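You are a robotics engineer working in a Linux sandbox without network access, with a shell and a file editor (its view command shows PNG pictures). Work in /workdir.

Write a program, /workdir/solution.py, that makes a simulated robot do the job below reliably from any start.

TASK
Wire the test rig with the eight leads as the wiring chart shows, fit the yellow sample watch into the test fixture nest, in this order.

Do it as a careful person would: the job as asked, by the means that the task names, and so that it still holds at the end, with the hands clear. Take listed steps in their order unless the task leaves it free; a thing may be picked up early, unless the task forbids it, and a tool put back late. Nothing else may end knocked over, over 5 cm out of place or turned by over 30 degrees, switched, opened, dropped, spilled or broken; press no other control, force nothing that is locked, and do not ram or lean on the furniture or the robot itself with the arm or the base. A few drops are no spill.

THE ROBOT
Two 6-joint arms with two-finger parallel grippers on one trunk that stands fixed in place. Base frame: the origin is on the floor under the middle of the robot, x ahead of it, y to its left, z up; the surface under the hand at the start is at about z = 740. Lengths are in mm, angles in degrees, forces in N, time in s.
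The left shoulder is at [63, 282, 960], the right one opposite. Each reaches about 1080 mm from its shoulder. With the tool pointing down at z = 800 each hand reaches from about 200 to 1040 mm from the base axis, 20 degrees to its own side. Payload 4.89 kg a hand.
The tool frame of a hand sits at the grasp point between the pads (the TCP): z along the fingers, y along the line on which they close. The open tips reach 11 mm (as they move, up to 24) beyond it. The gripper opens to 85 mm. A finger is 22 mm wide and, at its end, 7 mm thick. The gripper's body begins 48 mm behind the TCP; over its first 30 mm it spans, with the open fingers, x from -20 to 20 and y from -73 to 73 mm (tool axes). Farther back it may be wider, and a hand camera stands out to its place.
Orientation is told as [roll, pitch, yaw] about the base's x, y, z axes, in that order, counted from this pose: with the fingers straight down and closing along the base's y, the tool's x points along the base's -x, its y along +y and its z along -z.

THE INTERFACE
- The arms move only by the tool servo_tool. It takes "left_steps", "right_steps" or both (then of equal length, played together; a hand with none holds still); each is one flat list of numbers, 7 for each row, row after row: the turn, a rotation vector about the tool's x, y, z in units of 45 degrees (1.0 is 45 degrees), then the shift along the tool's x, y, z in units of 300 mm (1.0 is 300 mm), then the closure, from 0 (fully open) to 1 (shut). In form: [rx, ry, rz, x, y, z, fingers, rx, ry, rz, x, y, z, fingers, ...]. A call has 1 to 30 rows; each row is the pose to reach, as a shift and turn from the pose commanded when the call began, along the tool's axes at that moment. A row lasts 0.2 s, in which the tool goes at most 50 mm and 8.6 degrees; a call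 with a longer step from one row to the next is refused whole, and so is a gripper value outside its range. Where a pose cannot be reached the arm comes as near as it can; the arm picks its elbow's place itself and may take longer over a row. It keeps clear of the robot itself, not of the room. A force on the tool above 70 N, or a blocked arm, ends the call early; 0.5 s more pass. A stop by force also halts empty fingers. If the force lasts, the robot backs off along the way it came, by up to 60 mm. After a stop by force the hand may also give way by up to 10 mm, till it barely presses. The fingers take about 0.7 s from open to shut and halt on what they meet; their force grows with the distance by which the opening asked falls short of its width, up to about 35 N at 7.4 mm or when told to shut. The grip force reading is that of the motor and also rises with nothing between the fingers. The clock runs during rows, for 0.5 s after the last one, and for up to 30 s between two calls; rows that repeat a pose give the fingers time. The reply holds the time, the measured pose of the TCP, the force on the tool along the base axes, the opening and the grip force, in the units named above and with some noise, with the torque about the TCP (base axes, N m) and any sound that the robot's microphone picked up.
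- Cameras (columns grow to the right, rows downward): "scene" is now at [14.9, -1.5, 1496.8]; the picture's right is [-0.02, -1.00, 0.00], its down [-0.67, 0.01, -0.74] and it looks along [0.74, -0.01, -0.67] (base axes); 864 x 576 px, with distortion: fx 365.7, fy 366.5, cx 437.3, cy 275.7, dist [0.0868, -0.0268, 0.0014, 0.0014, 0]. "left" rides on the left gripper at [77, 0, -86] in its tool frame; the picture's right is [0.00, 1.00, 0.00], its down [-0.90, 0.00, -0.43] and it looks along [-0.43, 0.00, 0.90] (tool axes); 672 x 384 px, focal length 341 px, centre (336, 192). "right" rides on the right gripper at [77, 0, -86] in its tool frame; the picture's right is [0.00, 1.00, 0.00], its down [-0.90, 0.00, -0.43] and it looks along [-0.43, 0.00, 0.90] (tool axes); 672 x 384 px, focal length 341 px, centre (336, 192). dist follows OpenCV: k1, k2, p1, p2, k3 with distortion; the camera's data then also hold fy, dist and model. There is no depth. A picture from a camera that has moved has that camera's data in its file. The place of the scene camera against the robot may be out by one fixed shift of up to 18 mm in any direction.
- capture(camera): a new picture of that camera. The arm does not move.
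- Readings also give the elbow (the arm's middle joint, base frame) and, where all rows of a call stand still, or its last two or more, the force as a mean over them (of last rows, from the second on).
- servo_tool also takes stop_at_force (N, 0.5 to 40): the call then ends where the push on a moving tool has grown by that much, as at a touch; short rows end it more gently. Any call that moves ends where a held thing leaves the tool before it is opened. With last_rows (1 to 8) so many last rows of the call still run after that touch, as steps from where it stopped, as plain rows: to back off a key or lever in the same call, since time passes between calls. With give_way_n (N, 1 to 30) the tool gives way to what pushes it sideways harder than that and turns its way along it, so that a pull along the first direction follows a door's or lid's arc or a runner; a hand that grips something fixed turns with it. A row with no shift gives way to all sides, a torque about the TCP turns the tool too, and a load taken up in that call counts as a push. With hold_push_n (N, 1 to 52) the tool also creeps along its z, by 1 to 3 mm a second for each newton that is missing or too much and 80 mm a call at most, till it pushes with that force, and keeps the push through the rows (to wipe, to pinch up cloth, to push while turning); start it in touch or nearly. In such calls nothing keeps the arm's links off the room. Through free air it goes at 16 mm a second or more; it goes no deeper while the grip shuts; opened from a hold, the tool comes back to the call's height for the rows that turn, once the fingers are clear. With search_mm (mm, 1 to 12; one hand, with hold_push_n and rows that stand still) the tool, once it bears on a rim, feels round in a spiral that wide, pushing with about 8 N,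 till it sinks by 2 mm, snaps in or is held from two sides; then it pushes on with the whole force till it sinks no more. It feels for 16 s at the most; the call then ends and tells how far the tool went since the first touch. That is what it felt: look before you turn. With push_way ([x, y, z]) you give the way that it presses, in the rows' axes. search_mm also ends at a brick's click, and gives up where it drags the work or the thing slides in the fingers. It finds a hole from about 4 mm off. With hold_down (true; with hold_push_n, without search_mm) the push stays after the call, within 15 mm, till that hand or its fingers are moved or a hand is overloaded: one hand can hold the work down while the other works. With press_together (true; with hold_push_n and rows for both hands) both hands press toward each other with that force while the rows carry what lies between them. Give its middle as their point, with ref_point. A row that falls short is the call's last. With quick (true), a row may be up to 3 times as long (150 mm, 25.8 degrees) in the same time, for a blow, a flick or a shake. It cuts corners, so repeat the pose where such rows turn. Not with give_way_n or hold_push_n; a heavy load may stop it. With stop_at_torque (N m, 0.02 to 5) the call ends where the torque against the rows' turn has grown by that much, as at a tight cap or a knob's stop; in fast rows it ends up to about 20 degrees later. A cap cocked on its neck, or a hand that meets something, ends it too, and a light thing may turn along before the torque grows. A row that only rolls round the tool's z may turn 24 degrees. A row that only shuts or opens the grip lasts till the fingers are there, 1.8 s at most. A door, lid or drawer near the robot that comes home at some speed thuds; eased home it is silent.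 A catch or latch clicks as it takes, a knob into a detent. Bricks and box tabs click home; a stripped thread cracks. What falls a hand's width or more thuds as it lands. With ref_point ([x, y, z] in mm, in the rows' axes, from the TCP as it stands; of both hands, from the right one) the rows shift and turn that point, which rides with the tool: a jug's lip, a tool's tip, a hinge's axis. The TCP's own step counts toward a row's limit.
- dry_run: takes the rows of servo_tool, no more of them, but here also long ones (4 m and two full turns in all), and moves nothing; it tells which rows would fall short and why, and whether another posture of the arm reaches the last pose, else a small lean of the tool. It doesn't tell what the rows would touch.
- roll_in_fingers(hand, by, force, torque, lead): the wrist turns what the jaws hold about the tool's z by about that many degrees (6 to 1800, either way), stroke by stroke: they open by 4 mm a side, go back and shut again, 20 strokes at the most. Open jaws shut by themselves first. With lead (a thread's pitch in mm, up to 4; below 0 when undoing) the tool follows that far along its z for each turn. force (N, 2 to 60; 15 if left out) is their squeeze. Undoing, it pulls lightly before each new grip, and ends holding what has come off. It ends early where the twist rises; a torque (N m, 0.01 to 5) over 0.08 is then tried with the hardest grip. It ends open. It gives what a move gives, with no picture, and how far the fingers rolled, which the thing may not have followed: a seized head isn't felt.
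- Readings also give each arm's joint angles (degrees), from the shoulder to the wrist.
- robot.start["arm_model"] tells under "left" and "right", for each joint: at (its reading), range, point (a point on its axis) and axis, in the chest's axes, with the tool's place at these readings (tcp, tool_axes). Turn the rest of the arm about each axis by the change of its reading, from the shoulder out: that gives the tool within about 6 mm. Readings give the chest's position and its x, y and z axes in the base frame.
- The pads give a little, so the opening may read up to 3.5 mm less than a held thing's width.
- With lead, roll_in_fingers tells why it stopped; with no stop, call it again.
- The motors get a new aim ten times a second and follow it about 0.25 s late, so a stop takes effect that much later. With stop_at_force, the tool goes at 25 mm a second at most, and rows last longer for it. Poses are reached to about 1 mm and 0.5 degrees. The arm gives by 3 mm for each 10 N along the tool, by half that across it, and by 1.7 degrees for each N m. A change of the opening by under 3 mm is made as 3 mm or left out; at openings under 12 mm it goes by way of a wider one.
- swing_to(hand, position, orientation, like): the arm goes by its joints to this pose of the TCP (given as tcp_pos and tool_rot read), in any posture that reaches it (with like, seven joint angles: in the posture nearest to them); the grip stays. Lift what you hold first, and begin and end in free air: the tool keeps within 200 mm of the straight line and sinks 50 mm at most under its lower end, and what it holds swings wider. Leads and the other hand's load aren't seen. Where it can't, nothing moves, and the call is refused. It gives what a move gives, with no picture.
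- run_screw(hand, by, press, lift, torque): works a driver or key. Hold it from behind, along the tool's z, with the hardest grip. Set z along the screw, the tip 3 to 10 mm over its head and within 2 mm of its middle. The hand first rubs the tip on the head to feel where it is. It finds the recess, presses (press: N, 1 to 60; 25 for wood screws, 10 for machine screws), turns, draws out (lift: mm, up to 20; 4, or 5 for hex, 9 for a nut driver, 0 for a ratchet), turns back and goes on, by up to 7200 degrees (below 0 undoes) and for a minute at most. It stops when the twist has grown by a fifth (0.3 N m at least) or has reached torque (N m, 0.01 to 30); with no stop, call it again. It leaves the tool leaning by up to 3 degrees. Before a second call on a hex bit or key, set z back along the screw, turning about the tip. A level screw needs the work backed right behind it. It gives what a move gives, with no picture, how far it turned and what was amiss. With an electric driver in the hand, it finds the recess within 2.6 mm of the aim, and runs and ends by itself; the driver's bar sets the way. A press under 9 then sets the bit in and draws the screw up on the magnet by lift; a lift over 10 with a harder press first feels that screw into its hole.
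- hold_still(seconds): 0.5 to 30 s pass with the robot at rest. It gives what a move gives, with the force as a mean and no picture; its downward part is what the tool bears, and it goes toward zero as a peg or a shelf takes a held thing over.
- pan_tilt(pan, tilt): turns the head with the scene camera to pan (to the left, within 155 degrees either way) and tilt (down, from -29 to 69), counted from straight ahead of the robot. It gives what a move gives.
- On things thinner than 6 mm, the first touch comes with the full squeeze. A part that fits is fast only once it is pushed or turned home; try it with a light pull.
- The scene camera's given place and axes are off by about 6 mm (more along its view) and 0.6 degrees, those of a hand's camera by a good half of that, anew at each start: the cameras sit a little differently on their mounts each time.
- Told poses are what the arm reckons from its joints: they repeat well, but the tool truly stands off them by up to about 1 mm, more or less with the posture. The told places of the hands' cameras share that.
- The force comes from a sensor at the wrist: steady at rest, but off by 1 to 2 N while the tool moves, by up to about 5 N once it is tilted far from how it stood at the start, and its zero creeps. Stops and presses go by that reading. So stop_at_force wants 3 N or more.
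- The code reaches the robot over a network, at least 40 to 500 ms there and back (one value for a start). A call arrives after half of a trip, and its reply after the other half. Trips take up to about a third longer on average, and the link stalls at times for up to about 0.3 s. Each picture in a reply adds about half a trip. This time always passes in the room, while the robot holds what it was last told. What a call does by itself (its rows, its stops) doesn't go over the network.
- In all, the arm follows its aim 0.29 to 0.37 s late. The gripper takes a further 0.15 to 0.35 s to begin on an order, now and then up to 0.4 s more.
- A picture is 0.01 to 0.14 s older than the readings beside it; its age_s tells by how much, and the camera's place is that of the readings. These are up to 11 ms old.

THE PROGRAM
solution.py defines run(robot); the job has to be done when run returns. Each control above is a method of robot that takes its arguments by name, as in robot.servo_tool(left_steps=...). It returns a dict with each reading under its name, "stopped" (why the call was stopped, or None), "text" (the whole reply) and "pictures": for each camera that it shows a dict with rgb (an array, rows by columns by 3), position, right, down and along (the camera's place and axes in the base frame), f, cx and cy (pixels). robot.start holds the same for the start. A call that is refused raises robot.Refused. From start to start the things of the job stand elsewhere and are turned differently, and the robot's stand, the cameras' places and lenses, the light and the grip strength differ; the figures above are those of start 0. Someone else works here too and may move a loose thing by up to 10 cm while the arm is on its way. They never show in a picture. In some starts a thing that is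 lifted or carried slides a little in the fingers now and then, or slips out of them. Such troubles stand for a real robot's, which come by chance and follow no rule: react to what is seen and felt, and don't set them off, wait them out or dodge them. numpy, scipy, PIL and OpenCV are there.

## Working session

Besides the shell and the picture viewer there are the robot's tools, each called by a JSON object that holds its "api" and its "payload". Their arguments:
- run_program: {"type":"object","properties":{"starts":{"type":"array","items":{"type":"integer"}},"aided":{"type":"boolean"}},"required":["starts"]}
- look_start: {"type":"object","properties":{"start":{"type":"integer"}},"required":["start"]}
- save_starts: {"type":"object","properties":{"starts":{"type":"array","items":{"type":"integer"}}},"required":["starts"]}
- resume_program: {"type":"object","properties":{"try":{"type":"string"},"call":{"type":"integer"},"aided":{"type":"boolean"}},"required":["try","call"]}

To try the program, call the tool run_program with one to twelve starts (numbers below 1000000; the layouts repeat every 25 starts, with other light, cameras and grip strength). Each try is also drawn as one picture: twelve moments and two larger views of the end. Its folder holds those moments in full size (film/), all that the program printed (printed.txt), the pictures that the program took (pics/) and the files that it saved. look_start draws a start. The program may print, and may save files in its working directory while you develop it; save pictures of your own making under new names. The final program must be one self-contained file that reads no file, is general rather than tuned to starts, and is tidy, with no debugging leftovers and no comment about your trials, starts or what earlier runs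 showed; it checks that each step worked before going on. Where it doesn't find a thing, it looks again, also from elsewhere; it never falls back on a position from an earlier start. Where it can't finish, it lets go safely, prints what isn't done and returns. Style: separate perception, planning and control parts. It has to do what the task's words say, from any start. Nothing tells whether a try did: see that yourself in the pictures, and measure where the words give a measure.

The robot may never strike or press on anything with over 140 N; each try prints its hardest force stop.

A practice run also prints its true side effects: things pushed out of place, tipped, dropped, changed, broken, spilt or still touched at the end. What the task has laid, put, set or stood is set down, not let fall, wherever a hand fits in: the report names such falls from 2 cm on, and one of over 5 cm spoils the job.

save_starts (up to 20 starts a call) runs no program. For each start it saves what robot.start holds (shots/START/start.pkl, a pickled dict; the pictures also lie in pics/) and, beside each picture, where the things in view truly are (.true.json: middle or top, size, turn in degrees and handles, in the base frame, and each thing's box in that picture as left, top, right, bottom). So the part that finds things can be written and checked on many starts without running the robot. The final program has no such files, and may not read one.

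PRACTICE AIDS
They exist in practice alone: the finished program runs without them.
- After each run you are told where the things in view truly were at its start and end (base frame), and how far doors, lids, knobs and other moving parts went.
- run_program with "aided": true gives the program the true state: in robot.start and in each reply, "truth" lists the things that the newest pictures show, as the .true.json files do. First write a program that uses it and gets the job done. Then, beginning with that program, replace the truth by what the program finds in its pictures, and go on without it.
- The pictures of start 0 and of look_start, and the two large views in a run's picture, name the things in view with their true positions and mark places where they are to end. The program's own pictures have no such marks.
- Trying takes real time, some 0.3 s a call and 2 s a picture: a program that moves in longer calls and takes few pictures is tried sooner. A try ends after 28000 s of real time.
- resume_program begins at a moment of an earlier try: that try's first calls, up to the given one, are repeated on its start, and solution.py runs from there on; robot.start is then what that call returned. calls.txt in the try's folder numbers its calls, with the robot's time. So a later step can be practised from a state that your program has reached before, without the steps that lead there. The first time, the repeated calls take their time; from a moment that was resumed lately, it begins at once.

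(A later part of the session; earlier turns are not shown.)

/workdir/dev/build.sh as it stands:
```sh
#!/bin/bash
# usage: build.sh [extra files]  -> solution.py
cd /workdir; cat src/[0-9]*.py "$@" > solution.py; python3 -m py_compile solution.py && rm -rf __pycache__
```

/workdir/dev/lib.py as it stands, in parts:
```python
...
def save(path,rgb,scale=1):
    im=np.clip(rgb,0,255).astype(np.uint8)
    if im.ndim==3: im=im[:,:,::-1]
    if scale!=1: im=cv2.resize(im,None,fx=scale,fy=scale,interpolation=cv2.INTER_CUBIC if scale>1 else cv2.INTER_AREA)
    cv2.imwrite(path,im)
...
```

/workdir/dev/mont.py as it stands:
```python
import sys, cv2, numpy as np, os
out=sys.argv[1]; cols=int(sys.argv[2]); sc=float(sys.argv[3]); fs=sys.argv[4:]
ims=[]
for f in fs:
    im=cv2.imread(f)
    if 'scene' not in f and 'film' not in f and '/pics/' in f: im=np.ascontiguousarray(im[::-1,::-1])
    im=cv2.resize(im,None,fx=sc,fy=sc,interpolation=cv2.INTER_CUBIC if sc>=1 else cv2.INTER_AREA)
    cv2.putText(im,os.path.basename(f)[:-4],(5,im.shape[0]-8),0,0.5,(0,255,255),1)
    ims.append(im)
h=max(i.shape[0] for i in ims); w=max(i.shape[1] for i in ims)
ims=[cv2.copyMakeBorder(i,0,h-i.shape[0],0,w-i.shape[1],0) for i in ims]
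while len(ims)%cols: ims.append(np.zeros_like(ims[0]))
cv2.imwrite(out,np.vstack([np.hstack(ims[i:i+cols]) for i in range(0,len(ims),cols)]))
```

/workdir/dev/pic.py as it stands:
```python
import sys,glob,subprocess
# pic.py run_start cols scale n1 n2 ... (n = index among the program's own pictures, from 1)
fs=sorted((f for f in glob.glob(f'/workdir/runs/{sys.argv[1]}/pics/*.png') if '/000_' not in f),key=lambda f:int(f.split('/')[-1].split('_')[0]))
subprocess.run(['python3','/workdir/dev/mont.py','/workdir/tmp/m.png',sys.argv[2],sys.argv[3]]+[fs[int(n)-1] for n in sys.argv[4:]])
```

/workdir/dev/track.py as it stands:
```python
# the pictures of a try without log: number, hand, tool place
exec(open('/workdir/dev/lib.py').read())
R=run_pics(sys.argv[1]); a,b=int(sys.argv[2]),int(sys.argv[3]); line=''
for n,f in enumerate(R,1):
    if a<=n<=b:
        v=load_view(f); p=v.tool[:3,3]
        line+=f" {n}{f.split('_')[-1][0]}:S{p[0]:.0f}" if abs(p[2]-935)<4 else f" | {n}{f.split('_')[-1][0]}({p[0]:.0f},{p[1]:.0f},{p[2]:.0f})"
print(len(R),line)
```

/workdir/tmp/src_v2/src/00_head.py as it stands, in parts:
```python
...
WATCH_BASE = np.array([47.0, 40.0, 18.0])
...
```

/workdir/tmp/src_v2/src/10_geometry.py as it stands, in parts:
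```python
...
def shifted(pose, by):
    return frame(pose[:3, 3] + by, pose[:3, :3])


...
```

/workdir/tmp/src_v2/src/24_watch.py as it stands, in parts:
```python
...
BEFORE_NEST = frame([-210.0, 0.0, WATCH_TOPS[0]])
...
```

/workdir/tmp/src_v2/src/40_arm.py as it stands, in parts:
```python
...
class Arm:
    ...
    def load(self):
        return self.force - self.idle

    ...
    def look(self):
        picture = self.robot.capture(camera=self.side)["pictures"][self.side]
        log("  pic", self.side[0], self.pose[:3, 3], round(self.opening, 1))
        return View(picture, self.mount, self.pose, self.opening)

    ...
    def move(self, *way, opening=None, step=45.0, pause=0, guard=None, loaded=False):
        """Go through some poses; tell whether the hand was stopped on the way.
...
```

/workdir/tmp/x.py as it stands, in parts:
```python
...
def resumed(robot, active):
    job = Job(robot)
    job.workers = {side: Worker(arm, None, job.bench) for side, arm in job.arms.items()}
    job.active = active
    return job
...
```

{"api": "run_program", "payload": {"starts": [5000,5001,5002,5004,5006,5007,5008,5009,5011,5012,5018,5024]}}

```text
start 5000: the program ran to its end; ended at 1661 s after 634 calls; force stops 0; side effects: none; picture: runs/036_start5000/film.png
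truly, at the start (base frame, mm): red lead middle [840.0, 303.0, 744.0]; red plug middle [753.0, 372.0, 747.0], turned -97.0 degrees; red plug middle [748.0, 329.0, 747.0], turned -97.0 degrees; black lead middle [763.0, 65.0, 743.0]; black plug middle [657.0, 88.0, 747.0], turned -91.0 degrees; black plug middle [656.0, 44.0, 747.0], turned -91.0 degrees; yellow lead middle [778.0, 366.0, 743.0]; yellow plug middle [675.0, 370.0, 747.0], turned -92.0 degrees; yellow plug middle [674.0, 326.0, 747.0], turned -92.0 degrees; orange lead middle [868.0, 170.0, 743.0]; orange plug middle [795.0, 175.0, 747.0], turned -86.0 degrees; orange plug middle [797.0, 131.0, 747.0], turned -86.0 degrees; blue lead middle [788.0, -214.0, 743.0]; blue plug middle [687.0, -169.0, 747.0], turned -103.0 degrees; blue plug middle [677.0, -212.0, 747.0], turned -103.0 degrees; white lead middle [797.0, -19.0, 743.0]
truly, at the end (base frame, mm): red lead middle [789.0, 357.0, 752.0]; red plug middle [886.0, 271.0, 770.0], turned 90.0 degrees; red plug middle [886.0, 422.0, 770.0], turned 90.0 degrees; black lead middle [808.0, 250.0, 754.0]; black plug middle [886.0, 119.0, 770.0], turned 89.0 degrees; black plug middle [886.0, 380.0, 770.0], turned 90.0 degrees; yellow lead middle [808.0, 204.0, 757.0]; yellow plug middle [886.0, 77.0, 770.0], turned 90.0 degrees; yellow plug middle [886.0, 338.0, 770.0], turned 90.0 degrees; orange lead middle [810.0, 180.0, 752.0]; orange plug middle [886.0, 161.0, 770.0], turned 90.0 degrees; orange plug middle [886.0, 229.0, 770.0], turned 91.0 degrees; blue lead middle [792.0, -62.0, 753.0]; blue plug middle [888.0, -159.0, 770.0], turned 90.0 degrees; blue plug middle [888.0, 35.0, 770.0], turned 90.0 degrees; white lead middle [791.0, -103.0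, 756.0]
All eight leads are wired and the watch is in its nest.

start 5001: the program ran to its end; ended at 2140 s after 935 calls; force stops 1, the hardest at 70 N; side effects: none; picture: runs/036_start5001/film.png
truly, at the start (base frame, mm): red lead middle [769.0, 302.0, 743.0]; red plug middle [677.0, 341.0, 747.0], turned -115.0 degrees; red plug middle [658.0, 301.0, 747.0], turned -115.0 degrees; black lead middle [844.0, 143.0, 743.0]; black plug middle [745.0, 169.0, 747.0], turned -79.0 degrees; black plug middle [753.0, 126.0, 747.0], turned -79.0 degrees; yellow lead middle [858.0, 403.0, 743.0]; yellow plug middle [786.0, 368.0, 747.0], turned -89.0 degrees; yellow plug middle [787.0, 324.0, 747.0], turned -89.0 degrees; orange lead middle [833.0, 243.0, 744.0]; orange plug middle [728.0, 265.0, 747.0], turned -72.0 degrees; orange plug middle [741.0, 223.0, 747.0], turned -72.0 degrees; blue lead middle [826.0, -151.0, 743.0]; blue plug middle [716.0, -128.0, 747.0], turned -83.0 degrees; blue plug middle [721.0, -172.0, 747.0], turned -83.0 degrees; white lead middle [844.0, 2.0, 744.0]
truly, at the end (base frame, mm): red lead middle [787.0, 386.0, 754.0]; red plug middle [886.0, 321.0, 770.0], turned 89.0 degrees; red plug middle [886.0, 472.0, 770.0], turned 90.0 degrees; black lead middle [807.0, 303.0, 758.0]; black plug middle [886.0, 169.0, 770.0], turned 90.0 degrees; black plug middle [886.0, 430.0, 770.0], turned 90.0 degrees; yellow lead middle [811.0, 253.0, 757.0]; yellow plug middle [886.0, 127.0, 770.0], turned 90.0 degrees; yellow plug middle [886.0, 388.0, 770.0], turned 90.0 degrees; orange lead middle [791.0, 271.0, 752.0]; orange plug middle [886.0, 211.0, 770.0], turned 90.0 degrees; orange plug middle [886.0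, 279.0, 770.0], turned 90.0 degrees; blue lead middle [793.0, -3.0, 753.0]; blue plug middle [888.0, -109.0, 770.0], turned 90.0 degrees; blue plug middle [888.0, 85.0, 770.0], turned 90.0 degrees; white lead middle [794.0, -65.0, 757.0]
All eight leads are wired and the watch is in its nest.

start 5002: the program ran to its end; ended at 1922 s after 672 calls; force stops 0; side effects: none; picture: runs/036_start5002/film.png
truly, at the start (base frame, mm): red lead middle [851.0, 226.0, 743.0]; red plug middle [766.0, 263.0, 747.0], turned -68.0 degrees; red plug middle [782.0, 223.0, 747.0], turned -68.0 degrees; black lead middle [775.0, 58.0, 743.0]; black plug middle [663.0, 50.0, 747.0], turned -53.0 degrees; black plug middle [690.0, 15.0, 747.0], turned -53.0 degrees; yellow lead middle [792.0, 327.0, 743.0]; yellow plug middle [698.0, 382.0, 747.0], turned -109.0 degrees; yellow plug middle [684.0, 341.0, 747.0], turned -109.0 degrees; orange lead middle [853.0, 125.0, 743.0]; orange plug middle [766.0, 121.0, 747.0], turned -69.0 degrees; orange plug middle [781.0, 80.0, 747.0], turned -69.0 degrees; blue lead middle [839.0, -253.0, 743.0]; blue plug middle [731.0, -246.0, 747.0], turned -73.0 degrees; blue plug middle [744.0, -288.0, 747.0], turned -73.0 degrees; white lead middle [859.0, -64.0, 743.0]
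truly, at the end (base frame, mm): red lead middle [808.0, 315.0, 753.0]; red plug middle [886.0, 221.0, 770.0], turned 90.0 degrees; red plug middle [886.0, 372.0, 770.0], turned 91.0 degrees; black lead middle [810.0, 204.0, 756.0]; black plug middle [886.0, 69.0, 770.0], turned 90.0 degrees; black plug middle [886.0, 330.0, 770.0], turned 90.0 degrees; yellow lead middle [808.0, 157.0, 754.0]; yellow plug middle [886.0, 27.0, 770.0], turned 90.0 degrees; yellow plug middle [886.0, 288.0, 770.0], turned 90.0 degrees; orange lead middle [801.0, 147.0, 752.0]; orange plug middle [886.0, 111.0, 770.0], turned 90.0 degrees; orange plug middle [885.0, 179.0, 770.0], turned 90.0 degrees; blue lead middle [794.0, -105.0, 752.0]; blue plug middle [888.0, -209.0, 770.0], turned 90.0 degrees; blue plug middle [888.0, -15.0, 770.0], turned 90.0 degrees; white lead middle [801.0, -155.0, 750.0]
All eight leads are wired and the watch is in its nest.

start 5004: the program ran to its end; ended at 1861 s after 711 calls; force stops 0; side effects: none; picture: runs/036_start5004/film.png
truly, at the start (base frame, mm): red lead middle [851.0, 233.0, 743.0]; red plug middle [758.0, 261.0, 747.0], turned -88.0 degrees; red plug middle [759.0, 217.0, 747.0], turned -88.0 degrees; black lead middle [805.0, 91.0, 743.0]; black plug middle [702.0, 58.0, 747.0], turned -61.0 degrees; black plug middle [723.0, 19.0, 747.0], turned -61.0 degrees; yellow lead middle [840.0, 330.0, 743.0]; yellow plug middle [753.0, 347.0, 747.0], turned -106.0 degrees; yellow plug middle [741.0, 304.0, 747.0], turned -106.0 degrees; orange lead middle [849.0, 157.0, 746.0]; orange plug middle [757.0, 185.0, 747.0], turned -94.0 degrees; orange plug middle [754.0, 141.0, 747.0], turned -94.0 degrees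; blue lead middle [870.0, -277.0, 776.0]; blue plug middle [788.0, -236.0, 747.0], turned -103.0 degrees; blue plug middle [777.0, -279.0, 747.0], turned -103.0 degrees; white lead middle [814.0, -57.0, 743.0]
truly, at the end (base frame, mm): red lead middle [793.0, 300.0, 752.0]; red plug middle [886.0, 221.0, 770.0], turned 90.0 degrees; red plug middle [886.0, 372.0, 770.0], turned 90.0 degrees; black lead middle [806.0, 196.0, 755.0]; black plug middle [885.0, 70.0, 770.0], turned 88.0 degrees; black plug middle [885.0, 330.0, 770.0], turned 91.0 degrees; yellow lead middle [816.0, 153.0, 755.0]; yellow plug middle [886.0, 27.0, 770.0], turned 89.0 degrees; yellow plug middle [885.0, 288.0, 770.0], turned 91.0 degrees; orange lead middle [790.0, 146.0, 755.0]; orange plug middle [886.0, 111.0, 770.0], turned 90.0 degrees; orange plug middle [886.0, 179.0, 770.0], turned 90.0 degrees; blue lead middle [796.0, -111.0, 750.0]; blue plug middle [888.0, -209.0, 770.0], turned 90.0 degrees; blue plug middle [888.0, -15.0, 770.0], turned 90.0 degrees; white lead middle [792.0, -154.0, 754.0]
All eight leads are wired and the watch is in its nest.

start 5006: the program ran to its end; ended at 1787 s after 686 calls; force stops 0; side effects: none; picture: runs/036_start5006/film.png
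truly, at the start (base frame, mm): red lead middle [811.0, 157.0, 743.0]; red plug middle [703.0, 147.0, 747.0], turned -73.0 degrees; red plug middle [716.0, 105.0, 747.0], turned -73.0 degrees; black lead middle [835.0, -77.0, 743.0]; black plug middle [752.0, -41.0, 747.0], turned -122.0 degrees; black plug middle [729.0, -79.0, 747.0], turned -122.0 degrees; yellow lead middle [840.0, 240.0, 743.0]; yellow plug middle [758.0, 234.0, 747.0], turned -91.0 degrees; yellow plug middle [757.0, 190.0, 747.0], turned -91.0 degrees; orange lead middle [858.0, 29.0, 746.0]; orange plug middle [790.0, 54.0, 747.0], turned -108.0 degrees; orange plug middle [776.0, 12.0, 747.0], turned -108.0 degrees; blue lead middle [839.0, -343.0, 743.0]; blue plug middle [733.0, -327.0, 747.0], turned -67.0 degrees; blue plug middle [750.0, -368.0, 747.0], turned -67.0 degrees; white lead middle [844.0, -158.0, 743.0]
truly, at the end (base frame, mm): red lead middle [787.0, 195.0, 753.0]; red plug middle [886.0, 121.0, 770.0], turned 90.0 degrees; red plug middle [886.0, 272.0, 770.0], turned 90.0 degrees; black lead middle [808.0, 98.0, 756.0]; black plug middle [886.0, -31.0, 770.0], turned 90.0 degrees; black plug middle [886.0, 230.0, 770.0], turned 90.0 degrees; yellow lead middle [818.0, 51.0, 761.0]; yellow plug middle [886.0, -73.0, 770.0], turned 90.0 degrees; yellow plug middle [886.0, 188.0, 770.0], turned 90.0 degrees; orange lead middle [811.0, 30.0, 754.0]; orange plug middle [886.0, 11.0, 770.0], turned 90.0 degrees; orange plug middle [886.0, 79.0, 770.0], turned 90.0 degrees; blue lead middle [796.0, -200.0, 752.0]; blue plug middle [888.0, -309.0, 770.0], turned 90.0 degrees; blue plug middle [888.0, -115.0, 770.0], turned 90.0 degrees; white lead middle [799.0, -238.0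, 752.0]
All eight leads are wired and the watch is in its nest.

start 5007: the program ran to its end; ended at 1788 s after 708 calls; force stops 0; side effects: none; picture: runs/036_start5007/film.png
truly, at the start (base frame, mm): red lead middle [844.0, 171.0, 743.0]; red plug middle [748.0, 189.0, 747.0], turned -94.0 degrees; red plug middle [744.0, 145.0, 747.0], turned -94.0 degrees; black lead middle [840.0, 7.0, 744.0]; black plug middle [737.0, 10.0, 747.0], turned -80.0 degrees; black plug middle [745.0, -33.0, 747.0], turned -80.0 degrees; yellow lead middle [791.0, 325.0, 743.0]; yellow plug middle [682.0, 306.0, 747.0], turned -63.0 degrees; yellow plug middle [702.0, 267.0, 747.0], turned -63.0 degrees; orange lead middle [759.0, 16.0, 743.0]; orange plug middle [651.0, 28.0, 747.0], turned -85.0 degrees; orange plug middle [655.0, -16.0, 747.0], turned -85.0 degrees; blue lead middle [870.0, -314.0, 743.0]; blue plug middle [806.0, -359.0, 747.0], turned -81.0 degrees; blue plug middle [813.0, -403.0, 747.0], turned -81.0 degrees; white lead middle [820.0, -157.0, 743.0]
truly, at the end (base frame, mm): red lead middle [790.0, 240.0, 752.0]; red plug middle [886.0, 171.0, 770.0], turned 90.0 degrees; red plug middle [886.0, 322.0, 770.0], turned 90.0 degrees; black lead middle [808.0, 151.0, 753.0]; black plug middle [886.0, 19.0, 770.0], turned 90.0 degrees; black plug middle [886.0, 280.0, 770.0], turned 90.0 degrees; yellow lead middle [808.0, 108.0, 755.0]; yellow plug middle [886.0, -23.0, 770.0], turned 90.0 degrees; yellow plug middle [886.0, 238.0, 770.0], turned 90.0 degrees; orange lead middle [782.0, 92.0, 754.0]; orange plug middle [886.0, 61.0, 770.0], turned 90.0 degrees; orange plug middle [886.0, 129.0, 770.0], turned 90.0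 degrees; blue lead middle [796.0, -176.0, 754.0]; blue plug middle [888.0, -259.0, 770.0], turned 90.0 degrees; blue plug middle [888.0, -65.0, 770.0], turned 90.0 degrees; white lead middle [792.0, -203.0, 754.0]
All eight leads are wired and the watch is in its nest.

start 5008: the program ran to its end; ended at 1851 s after 650 calls; force stops 0; side effects: none; picture: runs/036_start5008/film.png
truly, at the start (base frame, mm): red lead middle [848.0, 228.0, 743.0]; red plug middle [749.0, 237.0, 747.0], turned -77.0 degrees; red plug middle [759.0, 194.0, 747.0], turned -77.0 degrees; black lead middle [852.0, 28.0, 744.0]; black plug middle [770.0, 78.0, 747.0], turned -108.0 degrees; black plug middle [757.0, 36.0, 747.0], turned -108.0 degrees; yellow lead middle [766.0, 269.0, 743.0]; yellow plug middle [679.0, 277.0, 747.0], turned -116.0 degrees; yellow plug middle [660.0, 238.0, 747.0], turned -116.0 degrees; orange lead middle [800.0, 138.0, 743.0]; orange plug middle [694.0, 163.0, 747.0], turned -92.0 degrees; orange plug middle [693.0, 119.0, 747.0], turned -92.0 degrees; blue lead middle [784.0, -273.0, 743.0]; blue plug middle [683.0, -229.0, 747.0], turned -102.0 degrees; blue plug middle [673.0, -272.0, 747.0], turned -102.0 degrees; white lead middle [770.0, -5.0, 743.0]
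truly, at the end (base frame, mm): red lead middle [794.0, 311.0, 751.0]; red plug middle [886.0, 221.0, 770.0], turned 90.0 degrees; red plug middle [886.0, 372.0, 770.0], turned 90.0 degrees; black lead middle [812.0, 198.0, 752.0]; black plug middle [886.0, 69.0, 770.0], turned 90.0 degrees; black plug middle [886.0, 330.0, 770.0], turned 91.0 degrees; yellow lead middle [810.0, 152.0, 757.0]; yellow plug middle [886.0, 27.0, 770.0], turned 89.0 degrees; yellow plug middle [886.0, 288.0, 770.0], turned 91.0 degrees; orange lead middle [782.0, 139.0, 754.0]; orange plug middle [886.0, 111.0, 770.0], turned 90.0 degrees; orange plug middle [886.0, 179.0, 770.0], turned 90.0 degrees; blue lead middle [792.0, -111.0, 754.0]; blue plug middle [888.0, -209.0, 770.0], turned 90.0 degrees; blue plug middle [888.0, -15.0, 770.0], turned 90.0 degrees; white lead middle [792.0, -154.0, 753.0]
All eight leads are wired and the watch is in its nest.

start 5009: the program ran to its end; ended at 1588 s after 666 calls; force stops 0; side effects: none; picture: runs/036_start5009/film.png
truly, at the start (base frame, mm): red lead middle [860.0, 227.0, 743.0]; red plug middle [790.0, 262.0, 747.0], turned -116.0 degrees; red plug middle [771.0, 223.0, 747.0], turned -116.0 degrees; black lead middle [854.0, 138.0, 747.0]; black plug middle [768.0, 173.0, 747.0], turned -98.0 degrees; black plug middle [761.0, 130.0, 747.0], turned -98.0 degrees; yellow lead middle [795.0, 383.0, 743.0]; yellow plug middle [685.0, 399.0, 747.0], turned -75.0 degrees; yellow plug middle [696.0, 357.0, 747.0], turned -75.0 degrees; orange lead middle [769.0, 45.0, 743.0]; orange plug middle [690.0, 121.0, 747.0], turned -122.0 degrees; orange plug middle [667.0, 83.0, 747.0], turned -122.0 degrees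; blue lead middle [854.0, -265.0, 743.0]; blue plug middle [760.0, -252.0, 747.0], turned -89.0 degrees; blue plug middle [761.0, -296.0, 747.0], turned -89.0 degrees; white lead middle [846.0, -57.0, 743.0]
truly, at the end (base frame, mm): red lead middle [799.0, 287.0, 752.0]; red plug middle [886.0, 221.0, 770.0], turned 90.0 degrees; red plug middle [886.0, 372.0, 770.0], turned 90.0 degrees; black lead middle [812.0, 198.0, 752.0]; black plug middle [886.0, 69.0, 770.0], turned 90.0 degrees; black plug middle [886.0, 330.0, 770.0], turned 90.0 degrees; yellow lead middle [809.0, 160.0, 754.0]; yellow plug middle [886.0, 27.0, 770.0], turned 90.0 degrees; yellow plug middle [886.0, 288.0, 770.0], turned 90.0 degrees; orange lead middle [781.0, 140.0, 754.0]; orange plug middle [886.0, 111.0, 770.0], turned 90.0 degrees; orange plug middle [886.0, 179.0, 771.0], turned 90.0 degrees; blue lead middle [797.0, -117.0, 753.0]; blue plug middle [888.0, -209.0, 770.0], turned 89.0 degrees; blue plug middle [888.0, -15.0, 770.0], turned 90.0 degrees; white lead middle [800.0, -141.0, 750.0]
All eight leads are wired and the watch is in its nest.

start 5011: the program ran to its end; ended at 1650 s after 666 calls; force stops 0; side effects: none; picture: runs/036_start5011/film.png
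truly, at the start (base frame, mm): red lead middle [872.0, 235.0, 743.0]; red plug middle [804.0, 229.0, 747.0], turned -80.0 degrees; red plug middle [811.0, 185.0, 747.0], turned -80.0 degrees; black lead middle [870.0, 12.0, 743.0]; black plug middle [811.0, -20.0, 747.0], turned -96.0 degrees; black plug middle [807.0, -64.0, 747.0], turned -96.0 degrees; yellow lead middle [832.0, 388.0, 743.0]; yellow plug middle [728.0, 411.0, 747.0], turned -59.0 degrees; yellow plug middle [751.0, 373.0, 747.0], turned -59.0 degrees; orange lead middle [762.0, 163.0, 743.0]; orange plug middle [653.0, 164.0, 747.0], turned -79.0 degrees; orange plug middle [662.0, 121.0, 747.0], turned -79.0 degrees; blue lead middle [822.0, -210.0, 743.0]; blue plug middle [711.0, -219.0, 747.0], turned -73.0 degrees; blue plug middle [724.0, -261.0, 747.0], turned -73.0 degrees; white lead middle [774.0, -48.0, 743.0]
truly, at the end (base frame, mm): red lead middle [808.0, 291.0, 754.0]; red plug middle [886.0, 221.0, 770.0], turned 89.0 degrees; red plug middle [886.0, 372.0, 770.0], turned 90.0 degrees; black lead middle [812.0, 194.0, 757.0]; black plug middle [886.0, 69.0, 770.0], turned 90.0 degrees; black plug middle [886.0, 330.0, 770.0], turned 90.0 degrees; yellow lead middle [809.0, 161.0, 756.0]; yellow plug middle [886.0, 27.0, 770.0], turned 90.0 degrees; yellow plug middle [886.0, 288.0, 770.0], turned 90.0 degrees; orange lead middle [782.0, 154.0, 755.0]; orange plug middle [886.0, 111.0, 770.0], turned 90.0 degrees; orange plug middle [886.0, 179.0, 770.0], turned 90.0 degrees; blue lead middle [792.0, -111.0, 754.0]; blue plug middle [888.0, -209.0, 770.0], turned 90.0 degrees; blue plug middle [888.0, -15.0, 770.0], turned 90.0 degrees; white lead middle [793.0, -146.0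, 753.0]
All eight leads are wired and the watch is in its nest.

start 5012: the program ran to its end; ended at 1806 s after 694 calls; force stops 0; side effects: none; picture: runs/036_start5012/film.png
truly, at the start (base frame, mm): red lead middle [858.0, 248.0, 776.0]; red plug middle [765.0, 274.0, 747.0], turned -88.0 degrees; red plug middle [770.0, 239.0, 747.0], turned -89.0 degrees; black lead middle [783.0, 88.0, 743.0]; black plug middle [674.0, 96.0, 747.0], turned -83.0 degrees; black plug middle [680.0, 53.0, 747.0], turned -83.0 degrees; yellow lead middle [784.0, 317.0, 743.0]; yellow plug middle [689.0, 371.0, 747.0], turned -108.0 degrees; yellow plug middle [675.0, 329.0, 747.0], turned -108.0 degrees; orange lead middle [842.0, 177.0, 743.0]; orange plug middle [740.0, 169.0, 747.0], turned -71.0 degrees; orange plug middle [755.0, 127.0, 747.0], turned -71.0 degrees; blue lead middle [853.0, -199.0, 743.0]; blue plug middle [761.0, -169.0, 747.0], turned -65.0 degrees; blue plug middle [780.0, -209.0, 747.0], turned -65.0 degrees; white lead middle [770.0, -52.0, 743.0]
truly, at the end (base frame, mm): red lead middle [789.0, 350.0, 752.0]; red plug middle [886.0, 271.0, 770.0], turned 90.0 degrees; red plug middle [886.0, 422.0, 770.0], turned 90.0 degrees; black lead middle [807.0, 251.0, 758.0]; black plug middle [886.0, 119.0, 770.0], turned 90.0 degrees; black plug middle [886.0, 380.0, 770.0], turned 90.0 degrees; yellow lead middle [808.0, 207.0, 754.0]; yellow plug middle [886.0, 77.0, 770.0], turned 90.0 degrees; yellow plug middle [886.0, 338.0, 770.0], turned 90.0 degrees; orange lead middle [788.0, 199.0, 753.0]; orange plug middle [886.0, 161.0, 770.0], turned 90.0 degrees; orange plug middle [886.0, 229.0, 770.0], turned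 90.0 degrees; blue lead middle [799.0, -48.0, 754.0]; blue plug middle [888.0, -159.0, 770.0], turned 90.0 degrees; blue plug middle [888.0, 35.0, 770.0], turned 90.0 degrees; white lead middle [792.0, -103.0, 753.0]
All eight leads are wired and the watch is in its nest.

start 5018: the program ran to its end; ended at 1627 s after 681 calls; force stops 0; side effects: none; picture: runs/036_start5018/film.png
truly, at the start (base frame, mm): red lead middle [829.0, 292.0, 743.0]; red plug middle [729.0, 248.0, 747.0], turned -55.0 degrees; red plug middle [755.0, 212.0, 747.0], turned -55.0 degrees; black lead middle [826.0, 30.0, 743.0]; black plug middle [725.0, 55.0, 747.0], turned -99.0 degrees; black plug middle [718.0, 11.0, 747.0], turned -99.0 degrees; yellow lead middle [874.0, 403.0, 747.0]; yellow plug middle [789.0, 358.0, 747.0], turned -70.0 degrees; yellow plug middle [803.0, 317.0, 747.0], turned -70.0 degrees; orange lead middle [862.0, 141.0, 743.0]; orange plug middle [783.0, 155.0, 747.0], turned -63.0 degrees; orange plug middle [802.0, 116.0, 747.0], turned -63.0 degrees; blue lead middle [787.0, -262.0, 743.0]; blue plug middle [679.0, -242.0, 747.0], turned -89.0 degrees; blue plug middle [679.0, -286.0, 747.0], turned -89.0 degrees; white lead middle [802.0, -33.0, 743.0]
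truly, at the end (base frame, mm): red lead middle [787.0, 294.0, 753.0]; red plug middle [886.0, 221.0, 770.0], turned 90.0 degrees; red plug middle [886.0, 372.0, 770.0], turned 90.0 degrees; black lead middle [807.0, 199.0, 755.0]; black plug middle [886.0, 69.0, 770.0], turned 90.0 degrees; black plug middle [886.0, 330.0, 770.0], turned 91.0 degrees; yellow lead middle [808.0, 155.0, 756.0]; yellow plug middle [886.0, 27.0, 770.0], turned 90.0 degrees; yellow plug middle [886.0, 288.0, 770.0], turned 91.0 degrees; orange lead middle [817.0, 171.0, 751.0]; orange plug middle [886.0, 111.0, 770.0], turned 90.0 degrees; orange plug middle [886.0, 179.0, 770.0], turned 90.0 degrees; blue lead middle [792.0, -111.0, 754.0]; blue plug middle [888.0, -209.0, 770.0], turned 90.0 degrees; blue plug middle [888.0, -15.0, 770.0], turned 90.0 degrees; white lead middle [792.0, -156.0, 754.0]
All eight leads are wired and the watch is in its nest.

start 5024: the program ran to its end; ended at 1722 s after 685 calls; force stops 0; side effects: none; picture: runs/036_start5024/film.png
truly, at the start (base frame, mm): red lead middle [856.0, 253.0, 750.0]; red plug middle [768.0, 281.0, 747.0], turned -93.0 degrees; red plug middle [766.0, 237.0, 747.0], turned -93.0 degrees; black lead middle [851.0, 38.0, 743.0]; black plug middle [753.0, 30.0, 747.0], turned -57.0 degrees; black plug middle [777.0, -7.0, 747.0], turned -57.0 degrees; yellow lead middle [771.0, 226.0, 743.0]; yellow plug middle [674.0, 276.0, 747.0], turned -106.0 degrees; yellow plug middle [662.0, 233.0, 747.0], turned -106.0 degrees; orange lead middle [772.0, 78.0, 743.0]; orange plug middle [680.0, 74.0, 747.0], turned -102.0 degrees; orange plug middle [671.0, 32.0, 747.0], turned -102.0 degrees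; blue lead middle [843.0, -273.0, 743.0]; blue plug middle [757.0, -230.0, 747.0], turned -108.0 degrees; blue plug middle [744.0, -272.0, 747.0], turned -108.0 degrees; white lead middle [851.0, -76.0, 744.0]
truly, at the end (base frame, mm): red lead middle [795.0, 296.0, 751.0]; red plug middle [886.0, 221.0, 770.0], turned 90.0 degrees; red plug middle [886.0, 372.0, 770.0], turned 90.0 degrees; black lead middle [810.0, 203.0, 754.0]; black plug middle [886.0, 69.0, 770.0], turned 89.0 degrees; black plug middle [886.0, 330.0, 770.0], turned 91.0 degrees; yellow lead middle [808.0, 157.0, 754.0]; yellow plug middle [886.0, 27.0, 770.0], turned 90.0 degrees; yellow plug middle [886.0, 288.0, 770.0], turned 91.0 degrees; orange lead middle [790.0, 114.0, 755.0]; orange plug middle [886.0, 111.0, 770.0], turned 90.0 degrees; orange plug middle [886.0, 179.0, 770.0], turned 90.0 degrees; blue lead middle [844.0, -93.0, 768.0]; blue plug middle [888.0, -15.0, 770.0], turned 90.0 degrees; blue plug middle [888.0, -209.0, 770.0], turned 90.0 degrees; white lead middle [801.0, -156.0, 750.0]
All eight leads are wired and the watch is in its nest.
```

```bash
cd /workdir; python3 dev/verify.py 036; python3 dev/track.py 036_start5001 24 300; grep -v -E "s (servo_tool|capture)$" runs/036_start5001/calls.txt | head
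```

```text
5000 168 pics; watch off nest [-0.6  0.1 -0.3] heading 0 tilt 0
5001 254 pics; watch off nest [ 0.9 -0.3 -0.8] heading 0 tilt 0
5002 182 pics; watch off nest [-0.4  0.1 -0.4] heading 0 tilt 0
5004 189 pics; watch off nest [0.1 0.2 0.1] heading 0 tilt 0
5006 175 pics; watch off nest [ 0.1  0.6 -0.3] heading 1 tilt 0
5007 188 pics; watch off nest [0.1 0.2 0.5] heading 0 tilt 0
5008 175 pics; watch off nest [ 0.  -0.9  0.5] heading 0 tilt 0
5009 176 pics; watch off nest [ 0.  -0.2 -0.5] heading 1 tilt 0
5011 175 pics; watch off nest [-0.5  0.1 -0.4] heading 0 tilt 0
5012 185 pics; watch off nest [-0.1 -0.6 -0.4] heading 0 tilt 0
5018 182 pics; watch off nest [-0.4 -0.1  0. ] heading 1 tilt 0
5024 183 pics; watch off nest [-0.1  0.7 -0.1] heading 0 tilt 0
254  24l:S711 | 25r(712,-62,821) | 26r(759,-64,805) 27r:S713 28r:S712 29r:S712 30r:S713 31r:S713 | 32r(623,-52,823) | 33r(675,-48,807) | 34r(846,-260,789) 35r:S713 36r:S713 37r:S712 38r:S713 39r:S712 | 40r(685,51,823) | 41r(692,0,807) | 42r(848,-41,788) 43r:S712 44r:S713 45r:S712 46r:S712 47r:S712 | 48l(700,210,822) | 49l(747,226,806) | 50l(849,279,789) 51l:S711 52l:S711 53l:S712 54l:S711 55l:S711 | 56l(699,-21,825) | 57l(702,31,805) | 58l(850,210,789) 59l:S710 60l:S711 61l:S711 62l:S712 63l:S711 | 64l(743,328,822) | 65l(790,325,810) 66l:S712 67l:S711 68l:S711 69l:S712 70l:S711 | 71l(742,370,823) | 72l(789,367,805) | 73l(852,127,788) 74l:S711 75l:S712 76l:S711 77l:S712 78l:S712 | 79l(779,437,823) | 80l(750,395,807) | 81l(850,388,789) 82l:S712 83l:S712 84l:S712 85l:S712 86l:S711 | 87l(631,359,823) | 88l(680,339,805) | 89l(850,321,789) 90l:S711 91l:S712 92l:S712 93l:S712 94l:S712 | 95l(726,637,822) | 96l(722,585,806) | 97l(850,472,788) 98l:S711 99l:S712 100l:S711 101l:S710 102l:S710 | 103r(805,-138,821) | 104r(763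,-144,805) 105r:S714 106r:S712 107r:S713 108r:S712 109r:S713 | 110l(708,117,823) | 111l(759,127,805) | 112l(850,430,790) 113l:S712 114l:S711 115l:S712 116l:S711 117l:S711 | 118l(699,128,822) | 119l(708,178,806) | 120l(851,169,788) 121l:S711 122l:S711 123l:S712 124l:S711 125l:S711 | 126r(713,-144,822) | 127r(775,-142,807) 128r:S715 129r:S713 130r:S712 131r:S713 132r:S713 | 133r(735,-150,823) | 134r(768,-113,811) 135r:S714 136r:S712 137r:S713 138r:S713 139r:S712 | 140r(739,-156,822) | 141r(774,-108,806) 142r:S713 143r:S713 144r:S712 145r:S713 146r:S712 | 147r(717,-208,824) | 148r(763,-167,804) 149r:S714 150r:S713 151r:S712 152r:S712 153r:S711 | 154r(787,-198,823) | 155r(783,-165,805) 156r:S713 157r:S711 158r:S713 159r:S712 160r:S713 | 161r(672,-314,822) | 162r(712,-344,806) | 163r(848,1,790) 164r:S713 165r:S713 166r:S713 167r:S712 168r:S712 | 169r(750,-339,823) | 170r(750,-288,807) | 171r(847,-218,789) 172r:S714 173r:S713 174r:S713 175r:S713 176r:S713 | 177r(662,-237,822) | 178r(660,-180,806) | 179r(842,85,790) 180r:S713 181r:S712 182r:S713 183r:S712 184r:S713 | 185r(681,-201,823) | 186r(680,-151,805) | 187r(848,-109,789) 188r:S713 189r:S713 190r:S713 191r:S713 192r:S713 | 193r(713,-502,823) | 194r(674,-465,806) 195r:S712 196r:S713 197r:S713 198r:S712 199r:S713 | 200r(712,-503,823) | 201r(667,-460,806) | 202r(839,43,786) | 203r(838,43,787) 204r:S712 205r:S714 206r:S712 207r:S713 208r:S712 | 209r(768,52,823) | 210r(807,47,807) | 211r(848,43,789) 212r:S713 213r:S713 214r:S712 215r:S713 216r:S713 | 217r(685,-281,823) | 218r(714,-240,805) | 219r(848,-151,790) 220r:S713 221r:S712 222r:S712 223r:S713 224r:S712 225r:S713 226r:S712 227r:S713 228r:S712 229r:S713 230l:S711 231l:S712 232l:S712 233l:S711 234l:S711 | 235l(909,544,853) | 236l(865,538,862) | 237l(869,544,768) | 238l(911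,544,853) 239l:S659 240l:S660 241l:S660 242l:S659 243l:S660 244r:S661 245r:S660 246r:S660 247r:S660 248r:S661 | 249l(856,561,853) | 250l(814,542,863) | 251l(819,542,768) | 252l(931,85,862) 253l:S942 | 254l(925,84,931)
```

View /workdir/tmp/strips.png

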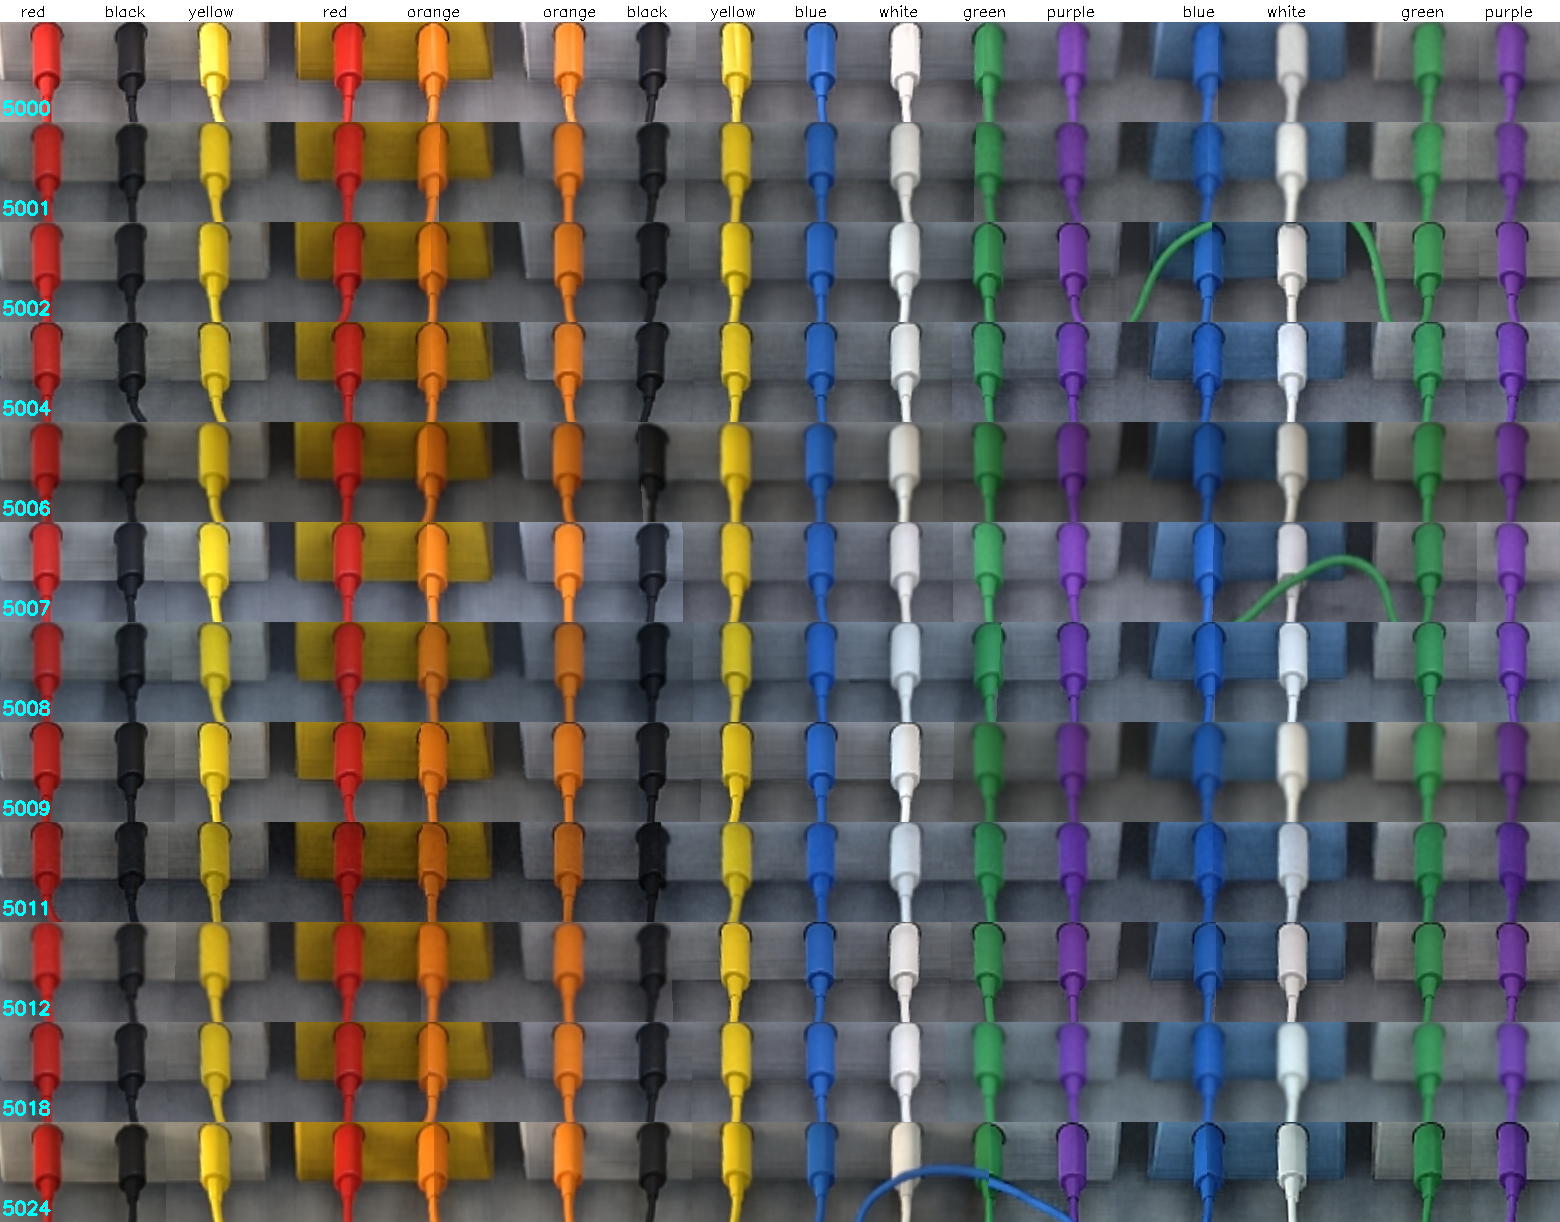

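```bash
cd /workdir; python3 dev/pic.py 036_start5001 4 0.62 126 133 140 147 154 193 200 202 203 209 235 236 237 238 249 251; awk '/capture/{n++} n>=236 && n<=238{print n,$0}' runs/036_start5001/calls.txt;  awk '/capture/{n++} n>=201 && n<=203{printf "%s:%s ",$1,$2}' runs/036_start5001/calls.txt; grep -il "force" runs/036_start5001/*.txt; cat runs/036_start5001/printed.txt | tail -5 | cut -c1-300
```

```text
236 871 2031.5 s capture
236 872 2034.9 s servo_tool
236 873 2036.0 s servo_tool
236 874 2037.0 s servo_tool
236 875 2038.1 s servo_tool
236 876 2040.6 s servo_tool
236 877 2042.9 s servo_tool
237 878 2043.0 s capture
237 879 2044.5 s servo_tool
237 880 2047.2 s servo_tool
237 881 2048.3 s servo_tool
237 882 2049.2 s servo_tool
237 883 2050.5 s servo_tool
237 884 2054.7 s servo_tool
237 885 2056.8 s servo_tool
238 886 2056.9 s capture
238 887 2060.0 s servo_tool
725:1717.3 726:1718.6 727:1719.7 728:1720.8 729:1723.4 730:1724.7 731:1726.2 732:1743.5 733:1747.2 734:1768.4 735:1770.1 736:1771.4 737:1771.5 738:1773.2 739:1774.8 740:1776.7 741:1777.8 742:1778.9 743:1780.0 744:1781.0 745:1782.1 746:1783.4 747:1786.9 748:1787.8 749:1787.8 750:1789.6 751:1791.2 752:1793.1 753:1794.2 754:1795.3 755:1796.3 756:1797.6 757:1798.7 758:1799.8 759:1801.3 760:1804.8 761:1806.8 762:1807.7 763:1810.8 764:1811.6 765:1812.9 766:1818.0 767:1820.8 All eight leads are wired and the watch is in its nest.
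```

View /workdir/tmp/m.png

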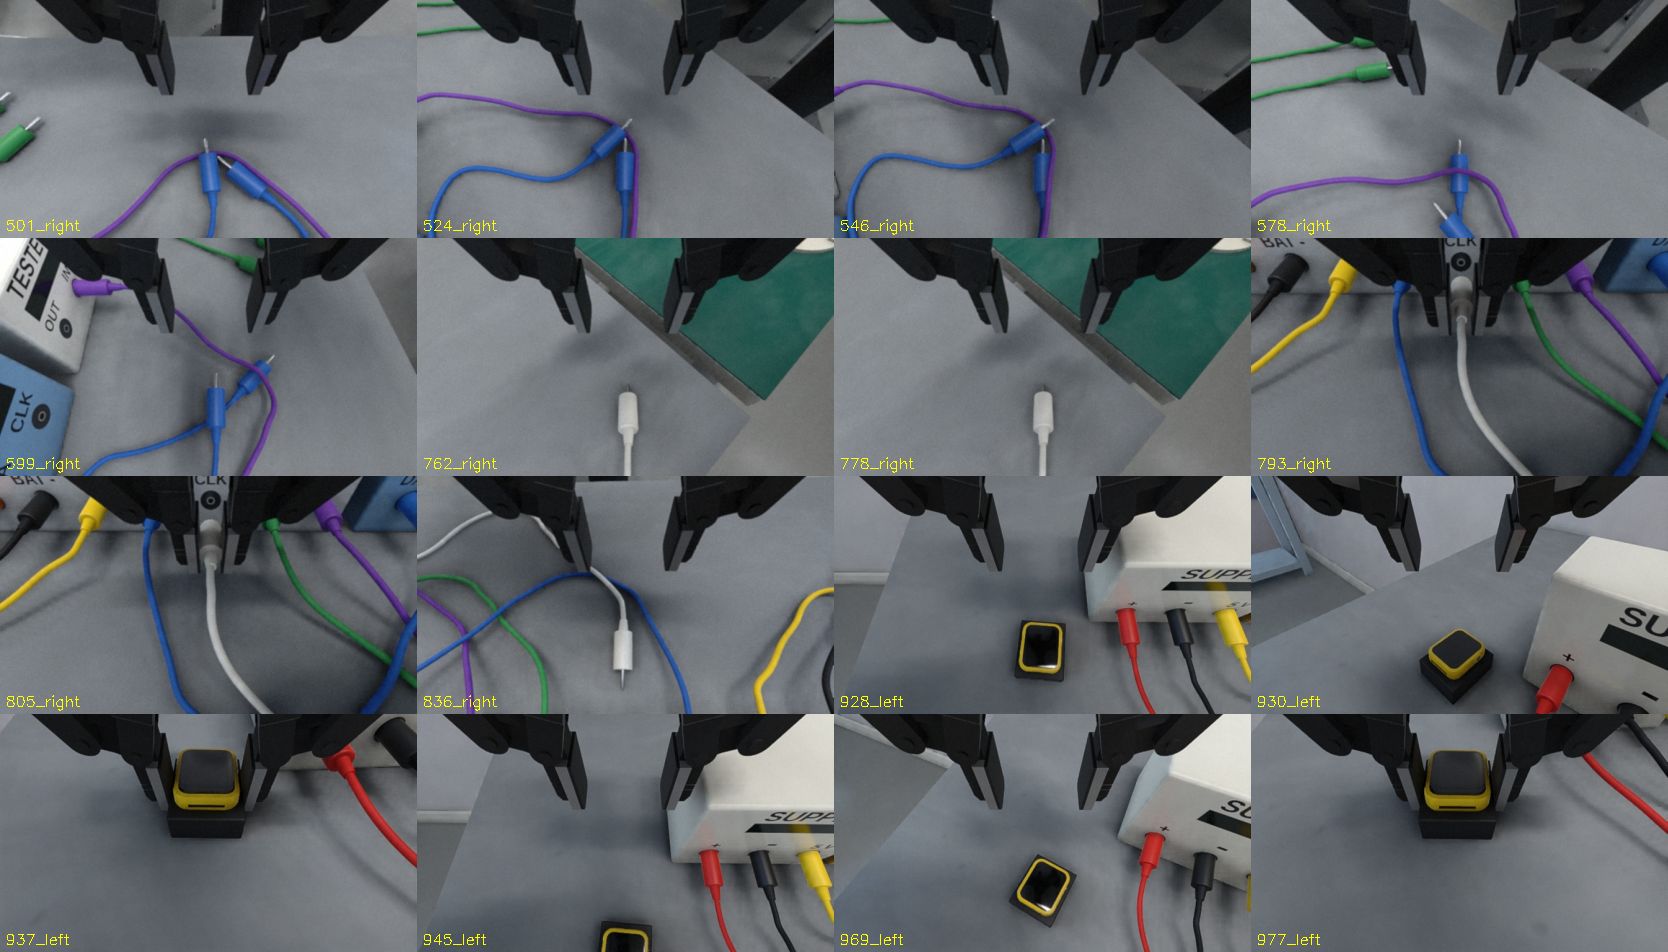

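```bash
cd /workdir; cat src/34_watchplan.py; python3 - <<'E'
import pickle,numpy as np
c=pickle.load(open('/workdir/tmp/cal_036_start5001.pkl','rb'))
for s in c: np.save(f'/workdir/runs/036_start5001/{s}_cal.npy',np.array(c[s]))
E
cat > tmp/body.py <<'E'
def run(robot):
    job = resumed(robot, "left")
    w = job.workers["left"]; a = w.arm
    print(robot.start["text"][:420].replace("\n", " | "))
    a.asked = WATCH_BASE[1] - 11.0
    orig = robot.servo_tool
    class R:
        Refused = robot.Refused
        capture = staticmethod(robot.capture)
        @staticmethod
        def servo_tool(**k):
            r = orig(**k); print(r["stopped"], r["left_tcp_pos"], r["left_wrist_force"], r["left_wrist_torque"], r["left_width"]); return r
    a.robot = R
    a.look()
    a.move(shifted(a.aim, ((w.rig @ BEFORE_NEST)[0, 3] - a.aim[0, 3]) * X), guard=9.0)
    a.look(); robot.capture(camera="scene")
E
python3 dev/mk_resume.py 036_start5001 tmp/body.py && ./dev/build.sh tmp/x.py
```

```text
# ---------------------------------------------------------------------------
# Planning: the watch
# ---------------------------------------------------------------------------

def watch_hold(lean):
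    """The tool's pose in the watch's frame, with the pads on the long sides of its base."""
    axes = tool_axes(0.0, lean)
    heel = axes @ [FINGER_HALF, 0.0, tip_reach(WATCH_BASE[1])]
    return frame([lean / 6 - FINGER_HALF, 0.0, 5.0 - WATCH_HEIGHT] - heel, axes)


def plan_watch(room, watch, goal):
    """The tool's pose that takes the watch for a goal, and the watch's pose in the tool frame; or None."""
    ends = sorted((watch, watch @ frame(axes=turn(Z, 180.0))), key=lambda pose: -pose[0, 0])
    for lean, end in itertools.product(np.arange(8.0, 39.0, 2.0), ends):
        hold = watch_hold(lean)
        if all(room.allows(shifted(pose @ hold, height * Z), WATCH_OPENING, 1.0, "watch")
               for pose in (end, goal) for height in (0.0, 30.0)):
            return end @ hold, inverse(hold)
    return None


def plan_nesting(room, grip, slide):
    """The grip to reckon with for a watch that has slid; its pitch stays where the hand has no room to take it out."""
    if room.allows(room.rig @ NESTED @ inverse(grip @ slide), WATCH_OPENING, 0.0, "watch"):
        return grip @ slide
    return grip @ frame(slide[:3, 3])


def bars_wiring(rig, watch, colours):
    """Whether the watch stands where the plugs of some leads go in, or where their bows come to lie."""
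    place = apply(inverse(rig), watch[:3, 3])
    margin = np.interp(place[0], [-125.0, -100.0], [12.0, 45.0])
    return any(outside_bow(colour, place) < margin for colour in colours)


def plan_watch_aside(room, watch):
    """The nearest free spot for the watch beside the rig, and the plan to take it there; or None."""
    sides = [*range(490, 611, 30), *range(-450, -611, -30)]
    places = grid(np.arange(-220.0, -90.0, 30.0), sides, WATCH_TOPS[:1]).reshape(-1, 3)
    costs = np.linalg.norm(apply(room.rig, places) - watch[:3, 3], axis=-1)
    costs += 300.0 * ramp(on_map(room.bench.distance_to(CHART), places), 80.0, 45.0)
    for place in places[np.argsort(costs)]:
        spot = room.rig @ frame(place)
        plan = plan_watch(room, watch, spot)
        if plan is not None:
            return spot, plan
    return None


def is_nested(rig, watch):
    miss = inverse(rig @ NESTED) @ watch
    square = np.abs(np.diag(miss)).min() > np.cos(np.radians(4.5))
    return bool(square and np.all(np.abs(miss[:3, 3]) < [3.0, 3.0, 2.5]))
```

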